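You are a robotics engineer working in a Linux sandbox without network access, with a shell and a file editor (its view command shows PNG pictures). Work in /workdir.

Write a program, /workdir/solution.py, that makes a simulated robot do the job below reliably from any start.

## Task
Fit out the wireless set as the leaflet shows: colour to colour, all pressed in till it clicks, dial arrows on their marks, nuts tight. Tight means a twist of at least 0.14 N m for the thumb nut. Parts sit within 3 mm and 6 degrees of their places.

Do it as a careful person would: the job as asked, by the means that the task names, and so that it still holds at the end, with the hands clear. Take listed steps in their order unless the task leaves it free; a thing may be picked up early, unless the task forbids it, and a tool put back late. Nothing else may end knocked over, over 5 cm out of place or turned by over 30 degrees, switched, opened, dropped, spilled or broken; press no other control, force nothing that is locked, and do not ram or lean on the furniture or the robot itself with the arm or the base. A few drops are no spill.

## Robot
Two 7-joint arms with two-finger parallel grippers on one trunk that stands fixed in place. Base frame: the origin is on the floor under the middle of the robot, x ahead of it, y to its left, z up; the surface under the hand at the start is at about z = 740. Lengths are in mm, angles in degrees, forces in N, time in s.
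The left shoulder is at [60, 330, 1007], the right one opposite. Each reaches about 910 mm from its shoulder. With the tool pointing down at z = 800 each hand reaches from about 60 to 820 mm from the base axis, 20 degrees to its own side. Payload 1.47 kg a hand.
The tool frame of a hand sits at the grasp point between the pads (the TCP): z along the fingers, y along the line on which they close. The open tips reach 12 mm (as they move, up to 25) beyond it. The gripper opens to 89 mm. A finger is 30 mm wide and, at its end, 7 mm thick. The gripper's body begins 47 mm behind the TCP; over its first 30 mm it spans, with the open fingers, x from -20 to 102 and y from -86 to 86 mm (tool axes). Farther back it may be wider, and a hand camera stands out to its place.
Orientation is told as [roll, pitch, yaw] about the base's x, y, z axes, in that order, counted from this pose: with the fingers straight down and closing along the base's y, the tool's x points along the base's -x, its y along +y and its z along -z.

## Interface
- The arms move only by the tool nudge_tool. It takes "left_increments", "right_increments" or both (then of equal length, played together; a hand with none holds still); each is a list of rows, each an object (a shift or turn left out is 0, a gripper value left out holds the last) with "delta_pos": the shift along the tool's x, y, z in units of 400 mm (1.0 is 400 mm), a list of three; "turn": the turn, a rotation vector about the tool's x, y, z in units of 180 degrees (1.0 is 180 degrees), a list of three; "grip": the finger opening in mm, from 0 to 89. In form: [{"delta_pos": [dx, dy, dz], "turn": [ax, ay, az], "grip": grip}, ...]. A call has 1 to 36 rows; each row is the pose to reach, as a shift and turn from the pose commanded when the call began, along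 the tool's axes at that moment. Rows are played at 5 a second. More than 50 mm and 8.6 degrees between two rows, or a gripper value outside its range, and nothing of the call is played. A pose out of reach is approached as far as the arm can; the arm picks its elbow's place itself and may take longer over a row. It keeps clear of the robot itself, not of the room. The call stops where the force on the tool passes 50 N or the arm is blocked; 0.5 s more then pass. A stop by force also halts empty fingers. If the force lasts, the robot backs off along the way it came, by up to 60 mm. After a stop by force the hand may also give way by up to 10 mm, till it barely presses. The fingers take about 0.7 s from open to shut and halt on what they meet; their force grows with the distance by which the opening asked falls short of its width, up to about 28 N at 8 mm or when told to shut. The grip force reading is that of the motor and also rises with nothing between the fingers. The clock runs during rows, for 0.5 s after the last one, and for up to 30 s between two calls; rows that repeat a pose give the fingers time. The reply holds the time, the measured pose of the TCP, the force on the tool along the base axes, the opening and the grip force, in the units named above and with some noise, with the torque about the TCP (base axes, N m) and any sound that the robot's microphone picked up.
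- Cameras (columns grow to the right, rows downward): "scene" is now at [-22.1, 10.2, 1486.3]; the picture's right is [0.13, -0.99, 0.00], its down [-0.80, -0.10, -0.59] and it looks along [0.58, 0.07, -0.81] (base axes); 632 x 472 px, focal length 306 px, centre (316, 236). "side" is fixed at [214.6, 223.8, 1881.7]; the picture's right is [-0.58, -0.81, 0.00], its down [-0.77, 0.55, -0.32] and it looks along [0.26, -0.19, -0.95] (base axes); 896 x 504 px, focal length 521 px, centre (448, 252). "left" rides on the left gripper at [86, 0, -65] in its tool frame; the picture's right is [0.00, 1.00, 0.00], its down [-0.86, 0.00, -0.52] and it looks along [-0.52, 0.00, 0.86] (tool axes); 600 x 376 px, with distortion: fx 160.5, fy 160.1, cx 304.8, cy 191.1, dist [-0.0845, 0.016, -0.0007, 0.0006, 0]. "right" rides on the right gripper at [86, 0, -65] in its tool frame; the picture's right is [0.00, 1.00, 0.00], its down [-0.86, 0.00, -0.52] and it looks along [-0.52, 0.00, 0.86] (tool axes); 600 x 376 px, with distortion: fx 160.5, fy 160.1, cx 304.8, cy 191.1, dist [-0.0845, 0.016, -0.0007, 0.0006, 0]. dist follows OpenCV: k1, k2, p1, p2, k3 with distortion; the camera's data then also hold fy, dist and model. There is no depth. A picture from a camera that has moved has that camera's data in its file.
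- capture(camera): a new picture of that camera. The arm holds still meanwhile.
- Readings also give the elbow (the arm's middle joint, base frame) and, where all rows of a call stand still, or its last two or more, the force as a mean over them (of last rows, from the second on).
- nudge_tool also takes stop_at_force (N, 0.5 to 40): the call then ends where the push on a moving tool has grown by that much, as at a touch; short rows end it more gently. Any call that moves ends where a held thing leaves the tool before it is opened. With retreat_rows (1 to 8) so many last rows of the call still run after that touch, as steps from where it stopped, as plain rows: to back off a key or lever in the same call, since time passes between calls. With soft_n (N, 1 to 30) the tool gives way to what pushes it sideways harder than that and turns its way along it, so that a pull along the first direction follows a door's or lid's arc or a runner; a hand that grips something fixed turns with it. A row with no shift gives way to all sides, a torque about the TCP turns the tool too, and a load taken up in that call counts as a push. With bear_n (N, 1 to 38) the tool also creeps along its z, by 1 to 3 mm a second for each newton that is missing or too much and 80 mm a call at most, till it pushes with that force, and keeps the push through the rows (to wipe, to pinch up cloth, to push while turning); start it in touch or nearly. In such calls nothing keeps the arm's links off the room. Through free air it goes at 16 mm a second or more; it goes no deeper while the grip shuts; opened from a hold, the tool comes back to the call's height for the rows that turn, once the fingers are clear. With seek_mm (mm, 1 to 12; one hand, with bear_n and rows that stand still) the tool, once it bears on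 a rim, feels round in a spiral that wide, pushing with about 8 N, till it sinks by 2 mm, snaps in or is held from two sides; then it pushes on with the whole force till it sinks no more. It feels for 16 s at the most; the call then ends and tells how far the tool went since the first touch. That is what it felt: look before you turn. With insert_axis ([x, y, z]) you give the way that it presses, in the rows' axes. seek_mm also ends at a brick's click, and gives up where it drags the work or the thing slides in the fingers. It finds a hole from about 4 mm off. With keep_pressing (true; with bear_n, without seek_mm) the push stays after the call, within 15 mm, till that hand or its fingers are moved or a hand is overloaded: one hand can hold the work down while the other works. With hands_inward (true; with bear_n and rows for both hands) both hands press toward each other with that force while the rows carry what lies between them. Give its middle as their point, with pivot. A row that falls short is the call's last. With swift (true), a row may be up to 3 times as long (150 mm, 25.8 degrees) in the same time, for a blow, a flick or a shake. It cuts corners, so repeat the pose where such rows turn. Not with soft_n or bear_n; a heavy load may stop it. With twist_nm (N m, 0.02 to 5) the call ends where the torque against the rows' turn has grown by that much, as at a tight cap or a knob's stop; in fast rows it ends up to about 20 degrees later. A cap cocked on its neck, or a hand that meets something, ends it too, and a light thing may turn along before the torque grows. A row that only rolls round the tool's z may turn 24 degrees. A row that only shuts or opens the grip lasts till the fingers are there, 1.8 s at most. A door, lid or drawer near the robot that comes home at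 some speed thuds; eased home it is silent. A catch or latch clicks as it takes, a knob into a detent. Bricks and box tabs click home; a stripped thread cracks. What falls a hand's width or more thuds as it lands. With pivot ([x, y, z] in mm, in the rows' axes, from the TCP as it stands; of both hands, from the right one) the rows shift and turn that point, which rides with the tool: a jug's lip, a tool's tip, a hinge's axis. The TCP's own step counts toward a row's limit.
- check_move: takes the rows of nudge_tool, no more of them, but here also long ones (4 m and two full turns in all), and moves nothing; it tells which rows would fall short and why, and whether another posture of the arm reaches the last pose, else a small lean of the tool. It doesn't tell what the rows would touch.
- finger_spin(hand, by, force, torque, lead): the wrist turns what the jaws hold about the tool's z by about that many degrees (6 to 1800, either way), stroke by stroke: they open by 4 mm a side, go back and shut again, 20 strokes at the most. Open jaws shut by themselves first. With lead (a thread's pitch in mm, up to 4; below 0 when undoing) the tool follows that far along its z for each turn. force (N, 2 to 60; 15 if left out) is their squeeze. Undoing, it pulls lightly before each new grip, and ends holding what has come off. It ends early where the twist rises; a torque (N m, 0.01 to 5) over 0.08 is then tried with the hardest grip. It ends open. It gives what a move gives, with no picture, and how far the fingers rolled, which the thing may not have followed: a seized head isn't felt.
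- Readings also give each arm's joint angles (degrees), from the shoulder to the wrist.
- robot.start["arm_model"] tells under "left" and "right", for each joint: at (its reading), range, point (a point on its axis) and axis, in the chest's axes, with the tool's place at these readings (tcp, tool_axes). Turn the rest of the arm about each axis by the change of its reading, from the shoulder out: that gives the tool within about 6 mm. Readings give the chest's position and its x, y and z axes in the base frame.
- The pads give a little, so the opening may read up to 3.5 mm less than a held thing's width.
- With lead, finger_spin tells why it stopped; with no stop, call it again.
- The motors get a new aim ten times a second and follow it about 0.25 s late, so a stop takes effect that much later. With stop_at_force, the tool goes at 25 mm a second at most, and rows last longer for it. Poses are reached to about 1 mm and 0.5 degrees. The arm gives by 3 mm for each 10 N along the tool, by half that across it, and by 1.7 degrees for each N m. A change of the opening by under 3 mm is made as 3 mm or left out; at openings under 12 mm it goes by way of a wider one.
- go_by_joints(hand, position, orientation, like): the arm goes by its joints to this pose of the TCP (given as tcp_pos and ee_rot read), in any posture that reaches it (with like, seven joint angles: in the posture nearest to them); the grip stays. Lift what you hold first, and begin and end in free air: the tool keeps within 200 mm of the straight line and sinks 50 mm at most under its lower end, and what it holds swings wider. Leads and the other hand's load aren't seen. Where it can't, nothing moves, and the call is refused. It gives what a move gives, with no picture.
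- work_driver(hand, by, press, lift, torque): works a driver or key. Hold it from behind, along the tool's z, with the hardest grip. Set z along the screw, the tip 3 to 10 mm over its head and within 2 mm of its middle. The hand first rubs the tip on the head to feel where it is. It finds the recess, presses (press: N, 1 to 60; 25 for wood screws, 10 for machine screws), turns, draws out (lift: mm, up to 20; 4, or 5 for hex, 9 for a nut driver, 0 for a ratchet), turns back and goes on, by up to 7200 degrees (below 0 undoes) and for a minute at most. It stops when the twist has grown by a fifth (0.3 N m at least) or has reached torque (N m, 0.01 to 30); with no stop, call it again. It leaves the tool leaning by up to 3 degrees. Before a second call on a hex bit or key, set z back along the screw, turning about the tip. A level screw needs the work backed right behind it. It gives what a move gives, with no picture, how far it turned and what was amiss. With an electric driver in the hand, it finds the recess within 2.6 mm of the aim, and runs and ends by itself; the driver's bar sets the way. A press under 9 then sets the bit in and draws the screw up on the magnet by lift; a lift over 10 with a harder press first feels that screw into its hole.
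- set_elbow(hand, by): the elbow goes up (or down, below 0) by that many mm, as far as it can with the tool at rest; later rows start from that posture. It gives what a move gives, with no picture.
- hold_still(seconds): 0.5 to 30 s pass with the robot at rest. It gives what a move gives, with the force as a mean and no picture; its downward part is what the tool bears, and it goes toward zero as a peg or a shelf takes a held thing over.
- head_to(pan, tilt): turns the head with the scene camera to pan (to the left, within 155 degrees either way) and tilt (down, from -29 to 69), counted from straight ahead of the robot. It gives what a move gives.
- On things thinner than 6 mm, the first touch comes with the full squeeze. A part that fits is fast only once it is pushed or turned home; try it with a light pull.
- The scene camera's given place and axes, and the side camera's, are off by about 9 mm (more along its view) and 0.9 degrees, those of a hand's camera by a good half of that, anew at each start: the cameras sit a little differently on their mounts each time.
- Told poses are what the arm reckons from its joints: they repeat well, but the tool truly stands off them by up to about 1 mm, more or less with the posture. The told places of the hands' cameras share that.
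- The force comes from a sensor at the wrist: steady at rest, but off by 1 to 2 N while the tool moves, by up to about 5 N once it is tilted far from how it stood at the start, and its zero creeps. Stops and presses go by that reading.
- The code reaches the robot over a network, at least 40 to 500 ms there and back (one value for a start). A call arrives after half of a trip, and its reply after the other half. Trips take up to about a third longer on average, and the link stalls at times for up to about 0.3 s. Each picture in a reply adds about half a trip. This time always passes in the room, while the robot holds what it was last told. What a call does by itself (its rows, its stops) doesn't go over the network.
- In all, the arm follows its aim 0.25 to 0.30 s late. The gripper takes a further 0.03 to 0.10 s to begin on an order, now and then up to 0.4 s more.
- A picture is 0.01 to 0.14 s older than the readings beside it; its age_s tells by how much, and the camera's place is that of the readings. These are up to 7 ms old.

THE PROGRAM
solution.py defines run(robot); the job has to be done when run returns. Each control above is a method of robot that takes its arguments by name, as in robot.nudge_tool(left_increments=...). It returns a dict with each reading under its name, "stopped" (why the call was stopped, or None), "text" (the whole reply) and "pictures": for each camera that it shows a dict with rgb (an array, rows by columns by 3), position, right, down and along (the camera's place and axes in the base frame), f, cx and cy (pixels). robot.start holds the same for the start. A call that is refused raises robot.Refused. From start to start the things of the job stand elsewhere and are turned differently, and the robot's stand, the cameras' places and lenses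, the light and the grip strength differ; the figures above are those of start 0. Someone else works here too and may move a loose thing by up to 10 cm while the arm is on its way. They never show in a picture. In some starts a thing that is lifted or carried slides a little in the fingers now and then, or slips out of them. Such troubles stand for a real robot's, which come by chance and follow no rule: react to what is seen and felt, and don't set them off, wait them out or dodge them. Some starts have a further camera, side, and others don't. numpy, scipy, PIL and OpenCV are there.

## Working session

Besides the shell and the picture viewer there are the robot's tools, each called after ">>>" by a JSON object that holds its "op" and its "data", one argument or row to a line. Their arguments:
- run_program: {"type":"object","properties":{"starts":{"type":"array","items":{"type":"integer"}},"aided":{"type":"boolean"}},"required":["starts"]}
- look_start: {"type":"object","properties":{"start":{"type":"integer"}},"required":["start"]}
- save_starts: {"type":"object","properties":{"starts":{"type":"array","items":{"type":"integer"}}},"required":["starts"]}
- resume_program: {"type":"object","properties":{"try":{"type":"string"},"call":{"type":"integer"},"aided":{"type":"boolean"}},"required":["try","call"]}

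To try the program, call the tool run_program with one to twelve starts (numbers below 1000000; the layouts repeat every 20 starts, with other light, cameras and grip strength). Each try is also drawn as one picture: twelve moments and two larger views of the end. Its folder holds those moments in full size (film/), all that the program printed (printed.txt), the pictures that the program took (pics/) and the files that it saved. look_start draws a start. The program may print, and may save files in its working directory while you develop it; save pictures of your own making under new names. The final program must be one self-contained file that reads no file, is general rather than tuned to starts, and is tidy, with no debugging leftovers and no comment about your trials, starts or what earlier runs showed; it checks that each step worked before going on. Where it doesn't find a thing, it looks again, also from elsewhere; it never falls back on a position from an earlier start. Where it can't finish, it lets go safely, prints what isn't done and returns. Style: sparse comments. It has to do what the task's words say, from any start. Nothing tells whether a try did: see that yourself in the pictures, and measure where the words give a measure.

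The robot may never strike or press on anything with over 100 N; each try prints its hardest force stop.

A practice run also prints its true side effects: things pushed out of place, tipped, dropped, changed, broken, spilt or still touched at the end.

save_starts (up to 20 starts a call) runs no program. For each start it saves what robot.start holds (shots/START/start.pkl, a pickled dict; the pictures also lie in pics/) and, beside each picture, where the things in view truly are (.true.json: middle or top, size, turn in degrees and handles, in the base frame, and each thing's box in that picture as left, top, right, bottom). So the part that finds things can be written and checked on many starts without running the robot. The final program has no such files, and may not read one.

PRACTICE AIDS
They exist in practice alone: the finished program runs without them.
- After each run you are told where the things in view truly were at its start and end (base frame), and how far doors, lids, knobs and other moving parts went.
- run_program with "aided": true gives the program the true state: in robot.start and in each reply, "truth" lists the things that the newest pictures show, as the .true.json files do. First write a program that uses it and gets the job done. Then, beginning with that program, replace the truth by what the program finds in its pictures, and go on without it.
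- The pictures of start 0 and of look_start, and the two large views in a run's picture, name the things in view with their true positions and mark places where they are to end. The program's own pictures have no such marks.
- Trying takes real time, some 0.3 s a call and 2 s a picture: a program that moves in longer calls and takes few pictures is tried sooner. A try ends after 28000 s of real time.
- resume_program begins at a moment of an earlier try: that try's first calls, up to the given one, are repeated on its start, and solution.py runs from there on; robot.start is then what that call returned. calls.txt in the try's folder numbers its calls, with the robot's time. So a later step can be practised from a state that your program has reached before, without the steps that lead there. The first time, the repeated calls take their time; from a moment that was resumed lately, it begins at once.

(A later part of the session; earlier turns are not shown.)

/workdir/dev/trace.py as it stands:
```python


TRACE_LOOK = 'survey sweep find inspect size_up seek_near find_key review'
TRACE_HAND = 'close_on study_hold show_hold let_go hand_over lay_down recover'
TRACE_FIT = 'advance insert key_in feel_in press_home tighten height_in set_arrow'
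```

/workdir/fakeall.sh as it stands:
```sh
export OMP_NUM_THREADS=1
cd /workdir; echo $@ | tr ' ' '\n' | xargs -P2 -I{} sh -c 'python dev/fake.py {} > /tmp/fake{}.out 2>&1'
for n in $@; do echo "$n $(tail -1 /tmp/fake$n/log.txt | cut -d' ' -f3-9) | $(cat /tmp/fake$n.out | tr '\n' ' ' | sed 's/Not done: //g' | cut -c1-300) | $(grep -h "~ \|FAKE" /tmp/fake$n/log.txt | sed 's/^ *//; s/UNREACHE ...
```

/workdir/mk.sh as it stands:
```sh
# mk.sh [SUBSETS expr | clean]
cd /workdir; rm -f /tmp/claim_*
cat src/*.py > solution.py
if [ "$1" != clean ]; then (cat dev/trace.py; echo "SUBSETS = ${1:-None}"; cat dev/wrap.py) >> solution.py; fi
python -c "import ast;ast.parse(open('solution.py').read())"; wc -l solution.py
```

```bash
cd /workdir && cat src/k_grasp.py src/l_plan.py; cat dev/wrap.py | head -120
```

```text
# ---------------------------------------------------------------- grasps

def stretch_of(low, high):
    """Contact points along a part's axis, and the length that each stands for."""
    count = max(3, round((high - low) / 2))
    return np.outer(low + (np.arange(count) + 0.5) / count * (high - low), Z), (high - low) / count


def annulus(inner, outer, step):
    points = level_grid(pose(), outer, outer, 0, step).reshape(-1, 3)
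    radii = np.linalg.norm(points, axis=1)
    return points[(radii >= inner) & (radii <= outer)][:, (0, 2, 1)], step ** 2 / 8


def grips_of(name):
    """Where the pads can take a part: the turn that brings y onto the closing line, the width, the contact, and a cost."""
    across, endwise, sideways = np.eye(3), spin(X, 90), spin(Z, 90)
    if name == "link":
        return [(across, 16, (np.array([(x, 0, z) for x in range(-44, 45, 4) for z in (-1.5, 0, 1.5)]), 1.6), 0)]
    if name.endswith("coil"):
        radius, (line, length) = COIL_RADII[name.split()[0]], stretch_of(-9, 9)
        return [(sideways, 19, annulus(15, radius - 1, 4), 0)] + [(spin(X, turn), 2 * radius, (line[:, ::-1], length), 0.8 + abs(turn) / 40)
                                                                  for turn in (0, -22, 22, -44, 44)]
    if name.endswith("valve"):
        widest = 31 if name.startswith("orange") else 20
        return [(across, 43.5, (stretch_of(widest - 5, widest + 5)[0], 2.8), 0), (across, 26, stretch_of(-47, -21), 3)]
    if name.endswith("plug"):
        return [(across, 14, stretch_of(-7, 17), 0), (endwise, 37.7, annulus(0, 3, 1.5), 2)]
    return {"nut": [(across, 21.7, stretch_of(-3.3, 7.5), 0), (across, 14, stretch_of(-7.5, -3.3), 0), (endwise, 15, annulus(2.5, 7, 2), 1)],
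            "cartridge": [(across, 12.2, stretch_of(-27, 27), 0)],
            "knob": [(across, 24, stretch_of(-11.3, 10.6), 0), (endwise, 22.8, annulus(3, 11, 3), 1)],
            "dial": [(across, 34.4, stretch_of(-7, 10.3), 0), (across, 61.6, (stretch_of(-11.3, -9.8)[0], 1.5), 2)]}[name]


def grip_risk(tools, fingers, world, place):
    """What it costs that the hand comes near things in these poses; over 50 where it would touch them."""
    close = world.near(place, 135)
    flat = (np.abs(close.frames[:, 2, 2]) > 0.999) & (close.halves[:, 0] > 50) & (close.frames[:, 2, 3] + close.halves[:, 2] < place[2])
    low, near, body = clearance(tools, fingers[:, :16], close[flat]), np.zeros(len(tools)), np.zeros(len(tools))
    up = low > -3
    low[up] = clearance(tools[up], fingers[up], close[flat])
    near[up] = np.minimum(clearance(tools[up], fingers[up], close[~flat]), 4 + low[up])
    body[up] = clearance(tools[up], BODY, (world + TRUNK).near(place, 330))
    touch = np.maximum(0.7 - np.minimum(low, near), 0) + np.maximum(3 - body, 0)
    return np.maximum(2 - low, 0) / 2 + (np.maximum(5 - near, 0) / 3) ** 2 + (np.maximum(15 - body, 0) / 10) ** 2 + 50 * (touch > 0) + 8 * touch


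def pad_cost(across, deep, length):
    """For contact points so far across and behind the finger tips: how much of each the pads cover, and what that grip costs."""
    contact = np.clip(np.minimum(15 - np.abs(across), np.minimum(deep, 37 - deep)), 0, 5) / 5 * length
    total = contact.sum(axis=-1) + 1e-6
    return contact, 1.5 * np.log(np.maximum(1, 14 / total)) + np.abs(dot(contact, across)) / total / 20


class Grasps:
    """The tool poses in which a kind of part can be held, in the part's frame; each stands for all its copies about z."""
    GAP = 3.0

    def __init__(self, kind):
        self.copies = pose(spin(Z, np.arange(0, 360, 15 if kind.round else 180)))
        grips, rows = grips_of(kind.name), []
        for way, ((turn, width, (points, length), extra), lean) in enumerate(itertools.product(grips, range(0, 360, 15))):
            rot, fingers, found = spin(Y, lean) @ TOOL_DOWN, finger_spheres(width), []
            across, deep = points @ rot[:, 0], points @ rot[:, 2]
            middle = points.mean(axis=0) * (width != 37.7) @ rot[:, 0]
            for aside, depth in itertools.product(np.arange(-40, 41, 4), (2.5, 3.5, 5, 7, 9, 12, 16, 21, 28)):
                contact, cost = pad_cost(across - middle - aside, deep.min() + depth - deep, length)
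                if contact.sum() > 0.9:
                    origin = rot @ (middle + aside, 0, deep.min() + depth - tip_reach(width))
                    centre = turn @ (contact @ points) / contact.sum()
                    cost += extra + np.linalg.norm(centre) / 50 + abs(depth - 16) / 100
                    found.append((cost, pose(turn @ rot, turn @ origin), width, way, centre, depth))
            gaps_left = clearance(np.array([row[1] for row in found]), np.r_[fingers, BODY[:6]], kind.shape.solids) if found else []
            found = sorted((row for row, gap in zip(found, gaps_left) if gap > -0.7), key=lambda row: row[0])
            firsts = np.unique([row[5] for row in found], return_index=True)[1]
            rows += [row[:5] for k, row in enumerate(found) if k in firsts or k % (1 + len(found) // 22) == 0]
        self.cost, self.frames, self.width, self.way, self.centre = (np.array(column) for column in zip(*rows))
        self.fingers = np.array([np.r_[finger_spheres(width)[:8], finger_spheres(width + 2 * self.GAP)] for width in self.width])
        self.leaders = np.unique(self.way, return_index=True)[1]
        self.way = np.searchsorted(self.way[self.leaders], self.way)

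    def frame(self, index):
        copy, k = np.divmod(index, len(self.frames))
        return self.copies[copy] @ self.frames[k]

    def judge(self, frame, world, arms, steepest=95.0, ease=60.0):
        """The cost of each grasp [arm, copy, grasp] with the part at this frame, tilts costing more the less the ease."""
        tools = (frame @ self.copies)[:, None] @ self.frames[self.leaders]
        tilt, place = angle_between(tools[..., :3, 2], -Z), frame[:3, 3]
        world, ways = world.near(place, 700), np.full((len(arms),) + tilt.shape, np.inf)
        free = tilt <= steepest
        free[free] = clearance(tools[free], BODY, (world + TRUNK).near(place, 330)) > -15
        for k, arm in enumerate(arms):
            ways[k][free] = arm.reach(shifted(tools[free], 45 * Z), world, spare=12)[0] + (tilt[free] / ease) ** 2
        cost = ways[:, :, self.way] + self.cost
        copy, k = np.nonzero(np.isfinite(cost).any(axis=0))
        risk = grip_risk((frame @ self.copies)[copy] @ self.frames[k], self.fingers[k], world, place)
        cost[:, copy, k] += np.where(risk < 50, risk, np.inf)
        return cost

    def apart(self, first, second):
        """How far two grippers keep from each other when they hold the part by these grasps."""
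        relative = inverse(self.frame(first)) @ self.frame(second)
        first, second = np.broadcast_arrays(first % len(self.frames), second % len(self.frames))
        gap = np.full(len(relative), -1.0)
        for width in np.unique(self.width[first]):
            pick = (self.width[first] == width) & (relative[:, 2, 2] < 0.3)
            hand = gripper_solids(width) + gripper_solids(width + 10)[1:] + balls(BODY[6:, :3], BODY[6:, 3])
            gap[pick] = clearance(relative[pick], self.fingers[second[pick], :24], hand[:9])
            pick &= gap > 1.5
            gap[pick] = np.minimum(clearance(relative[pick], self.fingers[second[pick]], hand), clearance(relative[pick], BODY, hand) / 3)
        return gap

    def hand_over(self, taking, giving, dice):
        """The cheapest pair of grasps, out of these two tables of costs, in which two hands can hold the part at once."""
        options = []
        for table in (taking, giving):
            ranks = (table + dice.uniform(0, 0.3, table.shape)).argsort(axis=0).argsort(axis=0)
            options.append(np.flatnonzero(np.isfinite(table) & (ranks < 4)))
        if not (len(options[0]) and len(options[1])):
            return np.inf, None, None
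        first, second = (dice.choice(option, 6000) for option in options)
        for sweep in range(5):
            gap = self.apart(first, second)
            cost = np.where(gap > 1.8, taking.flat[first] + giving.flat[second] + (np.maximum(6 - gap, 0) / 3) ** 2, np.inf)
            best = cost.min(), first[cost.argmin()], second[cost.argmin()]
            if np.isinf(best[0]):
                break
            first, second = np.broadcast_arrays(*((options[0], best[2]) if sweep % 2 else (best[1], options[1])))
        return best


# ---------------------------------------------------------------- planning

@dataclass(eq=False)
class Seat:
    """Where a part belongs, in the case's frame; how far above that it enters, and below what height it is surely in."""
    kind: Kind
    frame: np.ndarray
    entry: float
    snug: float
    done: bool = False

    @property
    def snaps(self):
        return self.kind.name not in ("link", "nut")


def leaflet():
    upright = np.eye(3)
    steps = [("link", np.mean(STUDS, axis=0), 829.5, 17, 5, upright)]
    steps += [("nut", stud, 839.2, 12, 9, upright) for stud in STUDS]
    steps += [("cartridge", CLIPS, 828, 15, 6, spin(Y, 90))]
    steps += [("knob", shaft, 832, 13, 8, upright) for shaft in KNOB_SHAFTS]
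    steps += [("dial", shaft, 832, 13, 8, upright) for shaft in DIAL_SHAFTS]
    steps += [(f"{paint} plug", place, 839.2, 11, 6.5, upright) for paint, *place in PLUG_SOCKETS]
    steps += [(f"{paint} coil", place, 844.5 + COIL_RADII[paint], 12, 7, upright) for paint, *place in COIL_SOCKETS]
    steps += [(f"{paint} valve", place, 867, 17, 5.3, spin(Z, -90)) for paint, *place in VALVE_SOCKETS]
    return [Seat(KINDS[name], pose(rot, [*place, z]), entry, snug) for name, place, z, entry, snug, rot in steps]


@dataclass
class Grip:
    arm: Arm
    frame: np.ndarray
    width: float
    askew: bool = False


@dataclass
class Move:
    """A part's way from where it lies to a seat or a resting place, by one grip or by two with a change of hands."""
    cost: float = np.inf
    grips: tuple = ()
    target: np.ndarray = None
    seat: Seat = None


def like_misses(part, tools):
    """The extra cost of tool poses that are turned like those in which the part was missed."""
    return sum(3 * np.exp(-(angle_between(tools[..., :3, 2], tool[:3, 2]) ** 2 + wrap(angle_between(tools[..., :3, 1], tool[:3, 1]), 180) ** 2) / 30 ** 2)
               for tool in part.missed)


class Planner:
    def __init__(self, room, arms, parts):
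        self.room, self.arms, self.parts, self.dice = room, arms, parts, np.random.default_rng(0)

    def ground(self, *without):
        held = [arm.load for arm in self.arms]
        return self.room.ground() + union(part.solids for part in self.parts if part not in (*without, *held))

    def world(self, *without):
        return self.ground(*without) + self.room.fittings() + self.room.walls()

    def takings(self, part, *without):
        """The costs of the grasps where the part lies."""
        start, grasps = levelled(part.kind, part.frame), part.kind.grasps
        return grasps.judge(start, self.world(part, *without), self.arms) + like_misses(part, (start @ grasps.copies)[:, None] @ grasps.frames)

    def snatch(self, part):
        """The cost and grip by which to get a part out of a tight place; the fingers may stand askew and turn it as they shut."""
        world, hull = self.world(part).near(part.frame[:3, 3], 700), carry(part.frame, part.kind.shape.hull)
        axis, best = part.frame[:3, 2 if part.kind.round else 0], (np.inf, None)
        for turn, width, (points, length), _ in grips_of(part.kind.name):
            if not np.allclose(turn, np.eye(3)):
                continue
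            spine, tip = carry(part.frame, points), tip_reach(width)
            spread = np.array([180, 60, 35, 1, 14, 8])
            tries = self.dice.uniform(-1, 1, (4000, 6)) * spread + (0, 0, 0, 0, 0, 8)
            for share in (0.2, 0.15, 0.1, 0.06, 0.04, 0.02, 0.01):
                yaw, lean, roll, along, aside, depth = tries.T
                rots = spin(Z, yaw) @ spin(Y, lean) @ spin(X, roll) @ TOOL_DOWN
                anchors = spine.mean(axis=0) + np.outer(along, spine[-1] - spine[0]) / 2
                tools = pose(rots, anchors - turned(rots, np.c_[aside, 0 * aside, tip - depth]))
                x, y, z = np.moveaxis(carry(inverse(tools), hull), -1, 0)
                y = y * (np.abs(x) < 17) * (z < tip + 1)
                tools, widths = shifted(tools, rots[:, :, 1] * (y.max(axis=1) + y.min(axis=1))[:, None] / 2), np.ptp(y, axis=1)
                x, _, z = np.moveaxis(carry(inverse(tools), spine), -1, 0)
                fingers = np.concatenate([FINGERS[round(width) + 0 * widths.astype(int), :8], FINGERS[np.minimum(widths + 6, 89).astype(int)]], axis=1)
                cost = (pad_cost(x, tip - z, length)[1] + (np.degrees(np.arcsin(np.abs(rots[:, :, 1] @ axis))) / 35) ** 2 + np.maximum(widths - 82, 0) * 50
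                        + grip_risk(tools, fingers, world, part.frame[:3, 3]) + like_misses(part, tools) + (roll / 30) ** 2 + (lean / 60) ** 2)
                order = np.argsort(cost)[:400]
                costs = cost[order] + [np.minimum(arm.reach(shifted(tools[order], 25 * Z), world, spare=6)[0], 80) for arm in self.arms]
                arm, pick = np.divmod(costs.argmin(), len(order))
                if costs.min() < min(best[0], 14):
                    best = costs.min(), Grip(self.arms[arm], inverse(part.frame) @ tools[order[pick]], widths[order[pick]], True)
                tries = np.repeat(tries[order[np.argsort(costs.min(axis=0))[:50]]], 24, axis=0)
                tries += self.dice.normal(0, share, tries.shape) * np.minimum(spread, 90) * self.dice.uniform(0, 2, (len(tries), 1))
        return best

    def join(self, part, taking, giving, target, keyed):
        """The best move, given the costs of the grasps where the part lies and at the target."""
        grasps, spare = part.kind.grasps, inverse(part.frame) @ levelled(part.kind, part.frame)
        free = giving if keyed else np.broadcast_to(giving.min(axis=1, keepdims=True), giving.shape)
        total = taking + free
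        arm, index = np.divmod(total.argmin(), total[0].size)
        cost, holds = total.min(), [(arm, index)]
        for first, second in ((0, 1), (1, 0)):
            if taking[first].min() + free[second].min() + 4.5 < cost:
                pair, take, give = grasps.hand_over(taking[first], free[second], self.dice)
                if pair + 3 < cost:
                    cost, holds = pair + 3, [(first, take), (second, give)]
        if np.isinf(cost):
            return Move()
        arm, (copy, k) = holds[-1][0], np.divmod(holds[-1][1], len(grasps.frames))
        if not keyed:
            target = target @ grasps.copies[giving[arm, :, k].argmin()] @ inverse(grasps.copies[copy])
        grips = [Grip(self.arms[arm], spare @ grasps.frame(index), grasps.width[index % len(grasps.frames)]) for arm, index in holds]
        return Move(cost, grips, target @ inverse(spare))

    def resting_places(self, part, tilt, toward, world, count=5):
        """Poses in open places on the table, the trays or the panel, the handiest first."""
        room, shape = self.room, part.kind.shape
        points = shape.hull @ spin(Y, tilt).T
        radius, height = np.linalg.norm(points[:, :2], axis=1).max(), -points[:, 2].min()
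        spots = level_grid(pose(pos=[(room.near + room.far) / 2, (room.left + room.right) / 2, 0]),
                           (room.far - room.near) / 2, (room.left - room.right) / 2, 0, 15).reshape(-1, 3)
        spots[:, 2] = room.level(spots)
        rims = spots[:, None] + circle(8) * (radius + 12)
        spots = spots[np.all((room.level(rims) == spots[:, 2:]) & room.inside(rims, 20), axis=1)]
        distances = world.distances(spots + 10 * Z)
        rise = world.frames[:, 2, 3] + dot(np.abs(world.frames[:, 2, :3]), world.halves) - spots[:, 2:]
        space, elbow_room = (np.where(rise > least, distances, 1e3).min(axis=1) - radius for least in (2, 60))
        cost = np.linalg.norm(spots - toward, axis=1) / 250 - np.minimum(space, 50) / 25 - np.minimum(elbow_room, 130) / 50
        cost += 1.0 * (spots[:, 2] > TRAY) + 0.5 * (spots[:, 2] < TRAY) + np.where(room.inside(spots, 70), 0, 1)
        chosen = []
        for spot in spots[space > 8][np.argsort(cost[space > 8])]:
            if len(chosen) < count and all(np.linalg.norm(spot - other) > 110 for other in chosen):
                chosen.append(spot)
        yaws = (0,) if tilt % 180 == 0 and part.kind.round else (0, 180, 90, 270)
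        return [pose(spin(Z, yaw) @ spin(Y, tilt), spot + height * Z) for spot in chosen for yaw in yaws]

    def route(self, part, seat, ready=True):
        """The next move that brings the part toward its seat; one that is not ready has to be stood up first."""
        kind, grasps, world = part.kind, part.kind.grasps, self.world(part)
        start, taking = levelled(kind, part.frame), self.takings(part)
        if np.isinf(taking.min()):
            return Move()
        keyed = kind.keyed and ready
        home = self.room.case @ seat.frame @ (inverse(part.frame) @ start if keyed else pose())
        lever = np.linalg.norm((grasps.centre @ seat.frame[:3, :3].T)[:, :2], axis=1) / 15
        homes = [home, home @ REVERSE][:1 + (kind.name == "cartridge")]
        givings = [grasps.judge(frame, world, self.arms, {"nut": 1, "valve": 31}.get(kind.sort, 65), 38) + lever for frame in homes]
        best = min((self.join(part, taking, giving, frame, keyed) for frame, giving in zip(homes, givings) if ready), key=lambda move: move.cost, default=Move())
        best.seat, onward = seat, np.min(givings, axis=(0, 2))
        for rest in self.resting_places(part, kind.rests[0], (start + home)[:3, 3] / 2, world) if best.cost > 8 else ():
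            there = grasps.judge(rest, world, self.arms)
            rest_of_way = np.min(there.min(axis=1) + onward) + 1
            if np.isinf(rest_of_way) and np.isinf(best.cost):
                rest_of_way = there.min() + 30
            if taking.min() + there.min() + rest_of_way < best.cost:
                move = self.join(part, taking, there, rest, False)
                move.cost += rest_of_way
                best = min(best, move, key=lambda move: move.cost)
            if best.cost < taking.min() + onward.min() + 9:
                break
        return best

    def put_aside(self, part, away_from):
        """A move that lays the part down in the open, much as it lies now."""
        kind, world = part.kind, self.world(part)
        start = levelled(kind, part.frame)
        taking, best = self.takings(part), Move()
        tilt = kind.rests[(spin(Y, np.array(kind.rests))[:, 2] @ start[2, :3]).argmax()]
        tilts = dict.fromkeys([kind.rests[0]] if kind.sort == "coil" or tilt == 46 else [kind.rests[0], tilt])
        for tilt in tilts if np.isfinite(taking.min()) else ():
            for rest in self.resting_places(part, tilt, start[:3, 3], world + post(90, TABLE, PANEL, *away_from[:2]), 3):
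                best = min(best, self.join(part, taking, kind.grasps.judge(rest, world, self.arms), rest, False), key=lambda move: move.cost)
                if best.cost < taking.min() + 6:
                    return best
        return best

    def in_the_way(self, part):
        """Loose neighbours without which the part could be taken much more safely, the worst first."""
        def best(*without):
            return self.takings(part, *without).min()

        near = [other for other in self.parts if other is not part and not other.seat and other.solids.distance(part.frame[:3, 3]) < 90]
        if near and np.isinf(best(*near)):
            near = [other for other in near if other.solids.distance(part.frame[:3, 3]) < 35]
        elif not near or best(*near) + 4 >= best():
            return []
        return sorted(near, key=lambda other: (best(other), other.solids.distance(part.frame[:3, 3])))




# ================================================================ DEV WRAPPER
import os, pickle, time, traceback, functools
np.set_printoptions(precision=1, suppress=True, linewidth=200)
LOG = open('log.txt', 'w'); EVENTS = []; DEPTH = [0]; STATE = {'n': 0, 't': 0, 'truth': [], 'job': None}
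def log(*a): print(' ' * DEPTH[0] + ' '.join(map(str, a)), file=LOG, flush=True)
def claim(n=40):
    for k in range(n):
        try: os.close(os.open(f'/tmp/claim_{k}', os.O_CREAT | os.O_EXCL)); return k
        except FileExistsError: pass
    return 0
class Proxy:
    def __init__(s, r): s.r = r; s.start = r.start; s.Refused = r.Refused
    def __getattr__(s, name):
        def f(**kw):
            t = time.time(); STATE['n'] += 1
            if STATE['t'] > 5500: raise RuntimeError('too long')
            try: r = getattr(s.r, name)(**kw)
            except s.r.Refused as e:
                log('REFUSED', name, str(e)[:90], *([np.round(kw['like']), 'from', np.round(STATE['q' + kw['hand']])] if 'like' in kw else [])); raise
            if r.get('truth'): STATE['truth'] = r['truth']
            if name == 'capture': return r
            STATE['t'] = r['time']; STATE.update({'q' + h: r[h + '_joint angles'] for h in HANDS})
            if 'like' in kw and np.abs(np.subtract(kw['like'], STATE['q' + kw['hand']])).max() > 8: log('STRAYED', np.round(kw['like']), np.round(STATE['q' + kw['hand']]))
            h = kw.get('hand') or ('left' if 'left_increments' in kw else 'right')
            extra = [l[:110] for l in r['text'].split('\n') if l and not l.startswith(('left_', 'right_', 'time', 'chest', 'head pan', 'stopped', 'truth')) and 'joints allow' not in l and 'camera moved' not in l]
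            opts = {k: v for k, v in kw.items() if k in ('stop_at_force', 'bear_n', 'seek_mm', 'twist_nm', 'by')}
            log(f"#{STATE['n']} {name[:5]} {h[0]} t={r['time']:.0f}", np.array(r[h + '_tcp_pos']), np.round(r[h + '_ee_rot']), 'F', np.array(r[h + '_contact_force']), 'g', r[h + '_grip_width'],
                opts or '', (r['stopped'] or '').replace('stopped in row','row').replace('; the commanded pose is now the measured one','').replace(' hand)',')')[:70], extra or '', '%.0fs' % (time.time() - t))
            return r
        return f
def fr(f):
    if f is None: return 'None'
    return f"{f[:3, 3]} z{(f[:3, 2] * 100).round().astype(int)} x{np.degrees(np.arctan2(f[1, 0], f[0, 0])):.0f}"
def truth_of(part):
    if part.frame is None: return ''
    c = [t for t in STATE['truth'] if 'centre' in t and part.kind.name in t['name']]
    if not c: return ''
    t = min(c, key=lambda t: np.linalg.norm(t['centre'] - part.frame[:3, 3]))
    return f"| T-off {np.array(t['centre']) - part.frame[:3, 3]} " + ' '.join(f'{k}={t[k]}' for k in t if k in ('turn', 'tilt', 'turn_deg', 'tilt_deg', 'yaw'))
def brief(x):
    if isinstance(x, Part): return f'<{x.kind.name} {fr(x.frame)} s={x.score:.2f} {truth_of(x)}>'
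    if isinstance(x, Arm): return x.hand + (' ' + brief(x.load) if x.load else '')
    if isinstance(x, Seat): return f'seat {x.kind.name}'
    if isinstance(x, Grip): return f'grip {x.arm.hand} w{x.width:.0f} {fr(x.frame)}'
    if isinstance(x, Move): return f'move {x.cost:.1f} {[brief(g) for g in x.grips]} -> {fr(x.target)} {"SEAT" if x.seat else "REST"}'
    if isinstance(x, View): return f'v{x.n}'
    if isinstance(x, Kind): return x.name
    if isinstance(x, np.ndarray): return fr(x) if x.shape == (4, 4) else str(x) if x.size < 5 else f'arr{x.shape}'
    if isinstance(x, (list, tuple)): return '[' + ' '.join(map(brief, x[:5])) + ']'
    if isinstance(x, float): return f'{x:.2f}'
    if isinstance(x, Solids): return ''
    return str(x)[:60]
def plain(x):
    if isinstance(x, Part): return ('part', x.kind.name, x.frame, x.score, x.seat is not None)
    if isinstance(x, Arm): return ('arm', x.hand, x.tool, x.width, x.hold, plain(x.load), x.q)
    if isinstance(x, View): return ('view', x.n)
    if isinstance(x, Seat): return ('seat', x.kind.name, x.frame)
    if isinstance(x, Kind): return ('kind', x.name)
    if isinstance(x, Grip): return ('grip', x.arm.hand, x.frame, x.width)
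    if isinstance(x, Move): return ('move', x.cost, plain(x.grips), x.target, x.seat is not None)
    if isinstance(x, (list, tuple)): return [plain(y) for y in x]
    if isinstance(x, Solids): return None
    return x
def dump():
    j = STATE['job']
    if j and j.room:
        r = j.room; sol = lambda s: (s.frames, s.halves, s.rounded)
        pickle.dump(dict(events=EVENTS, views=VIEWS, cams={a.hand: (a.camera.mount, a.camera.steel) for a in j.arms},
                         room=dict(holders=sol(r.holders), case=r.case, trays=r.trays, extras=sol(r.extras), back=sol(r.back), stands=sol(r.stands), near=r.near, far=r.far, left=r.left, right=r.right),
                         start={k: v for k, v in j.arms[0].robot.start.items() if k != 'pictures'}), open('events.pkl', 'wb'))
def traced(owner, name, after=True):
    f = getattr(owner, name) if owner else globals()[name]
    @functools.wraps(f)
    def g(*a, **k):
        args = a[1:] if owner else a
        if owner in (Fitter, Lookout, Handler): STATE['job'] = a[0]
        before = [brief(x) for x in args]; log('>', name, *before); DEPTH[0] += 1; c = time.process_time()
        ev = dict(name=name, n0=STATE['n'], args=plain(args), parts=plain(STATE['job'].parts) if STATE['job'] else None); EVENTS.append(ev)
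        try:
            r = f(*a, **k)
        except Trouble as e:
            DEPTH[0] -= 1; log('!', name, 'TROUBLE', e); ev.update(n1=STATE['n'], trouble=str(e)); dump(); raise
        DEPTH[0] -= 1; ev.update(n1=STATE['n'], after=plain(args), result=plain(r), truth=STATE['truth'])
        if after: log('<', name, '' if r is None else brief(r), *[brief(x) for x, b in zip(args, before) if brief(x) != b], 'cpu %.1f' % (time.process_time() - c))
        if name in ('advance', 'survey'): dump()
        return r
    setattr(owner, name, g) if owner else globals().__setitem__(name, g)
VIEWS = {}
_capture = Arm.capture
def capture(self):
    v = _capture(self); v.n = STATE['n']; VIEWS[v.n] = (self.hand, v.tool, self.width)
    off = np.linalg.norm(v.told[:3, 3] - (v.tool @ CAMERA)[:3, 3])
    return v
Arm.capture = capture
_init = Trouble.__init__
def _trouble(self, *a): _init(self, *a); log('~', str(a[0])[:100]) if 'refused' not in a[0] else None
Trouble.__init__ = _trouble
for _n in TRACE_LOOK.split(): traced(Lookout, _n)
for _n in TRACE_FIT.split(): traced(Fitter, _n)
for _n in TRACE_HAND.split(): traced(Handler, _n)
traced(None, 'fit_hold')
for _n in ('route', 'put_aside', 'in_the_way', 'snatch'): traced(Planner, _n)
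traced(None, 'best_spin'); traced(Arm, 'push')
_leaflet, _run = leaflet, run
def run(robot):
    k = claim(); log('BEGIN', k, time.strftime('%X'), os.getcwd())
    try:
        if SUBSETS:
            seats = leaflet(); seats = [seats[i] for i in SUBSETS[k % len(SUBSETS)]]
            Fitter(Proxy(robot)).fit_out(seats)
            print([(s.kind.name, s.done) for s in seats])
        else: _run(Proxy(robot))
    except Exception:
        log(traceback.format_exc()); print(traceback.format_exc()[-500:])
    dump()
    import resource
    log('END', time.strftime('%X'), 'cpu %.0f' % time.process_time(), 'rss', resource.getrusage(resource.RUSAGE_SELF).ru_maxrss // 1024, 't', STATE['t'])
```

```bash
cd /workdir && bash mk.sh && time bash fakeall.sh 0 2 9 15
```

```text
2607 solution.py
0 cpu 64 rss 200 t 1999.8235765134932 | blue plug  | 
2 cpu 55 rss 194 t 1486.6676937372752 |  |  4 FAKE ;
9 cpu 63 rss 202 t 1558.1114346882648 |  |  3 FAKE ; 1 the right arm did not get there;
15 cpu 63 rss 195 t 1574.1910580550664 |  |  1 FAKE ; 1 out of reach;
real	2m12.699s
user	4m4.211s
sys	0m1.902s
```

```bash
cd /workdir && bash mk.sh && df -h /workdir | tail -1
```

```text
2607 solution.py
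/dev/vda        252G  7.0G   75G   9% /
```

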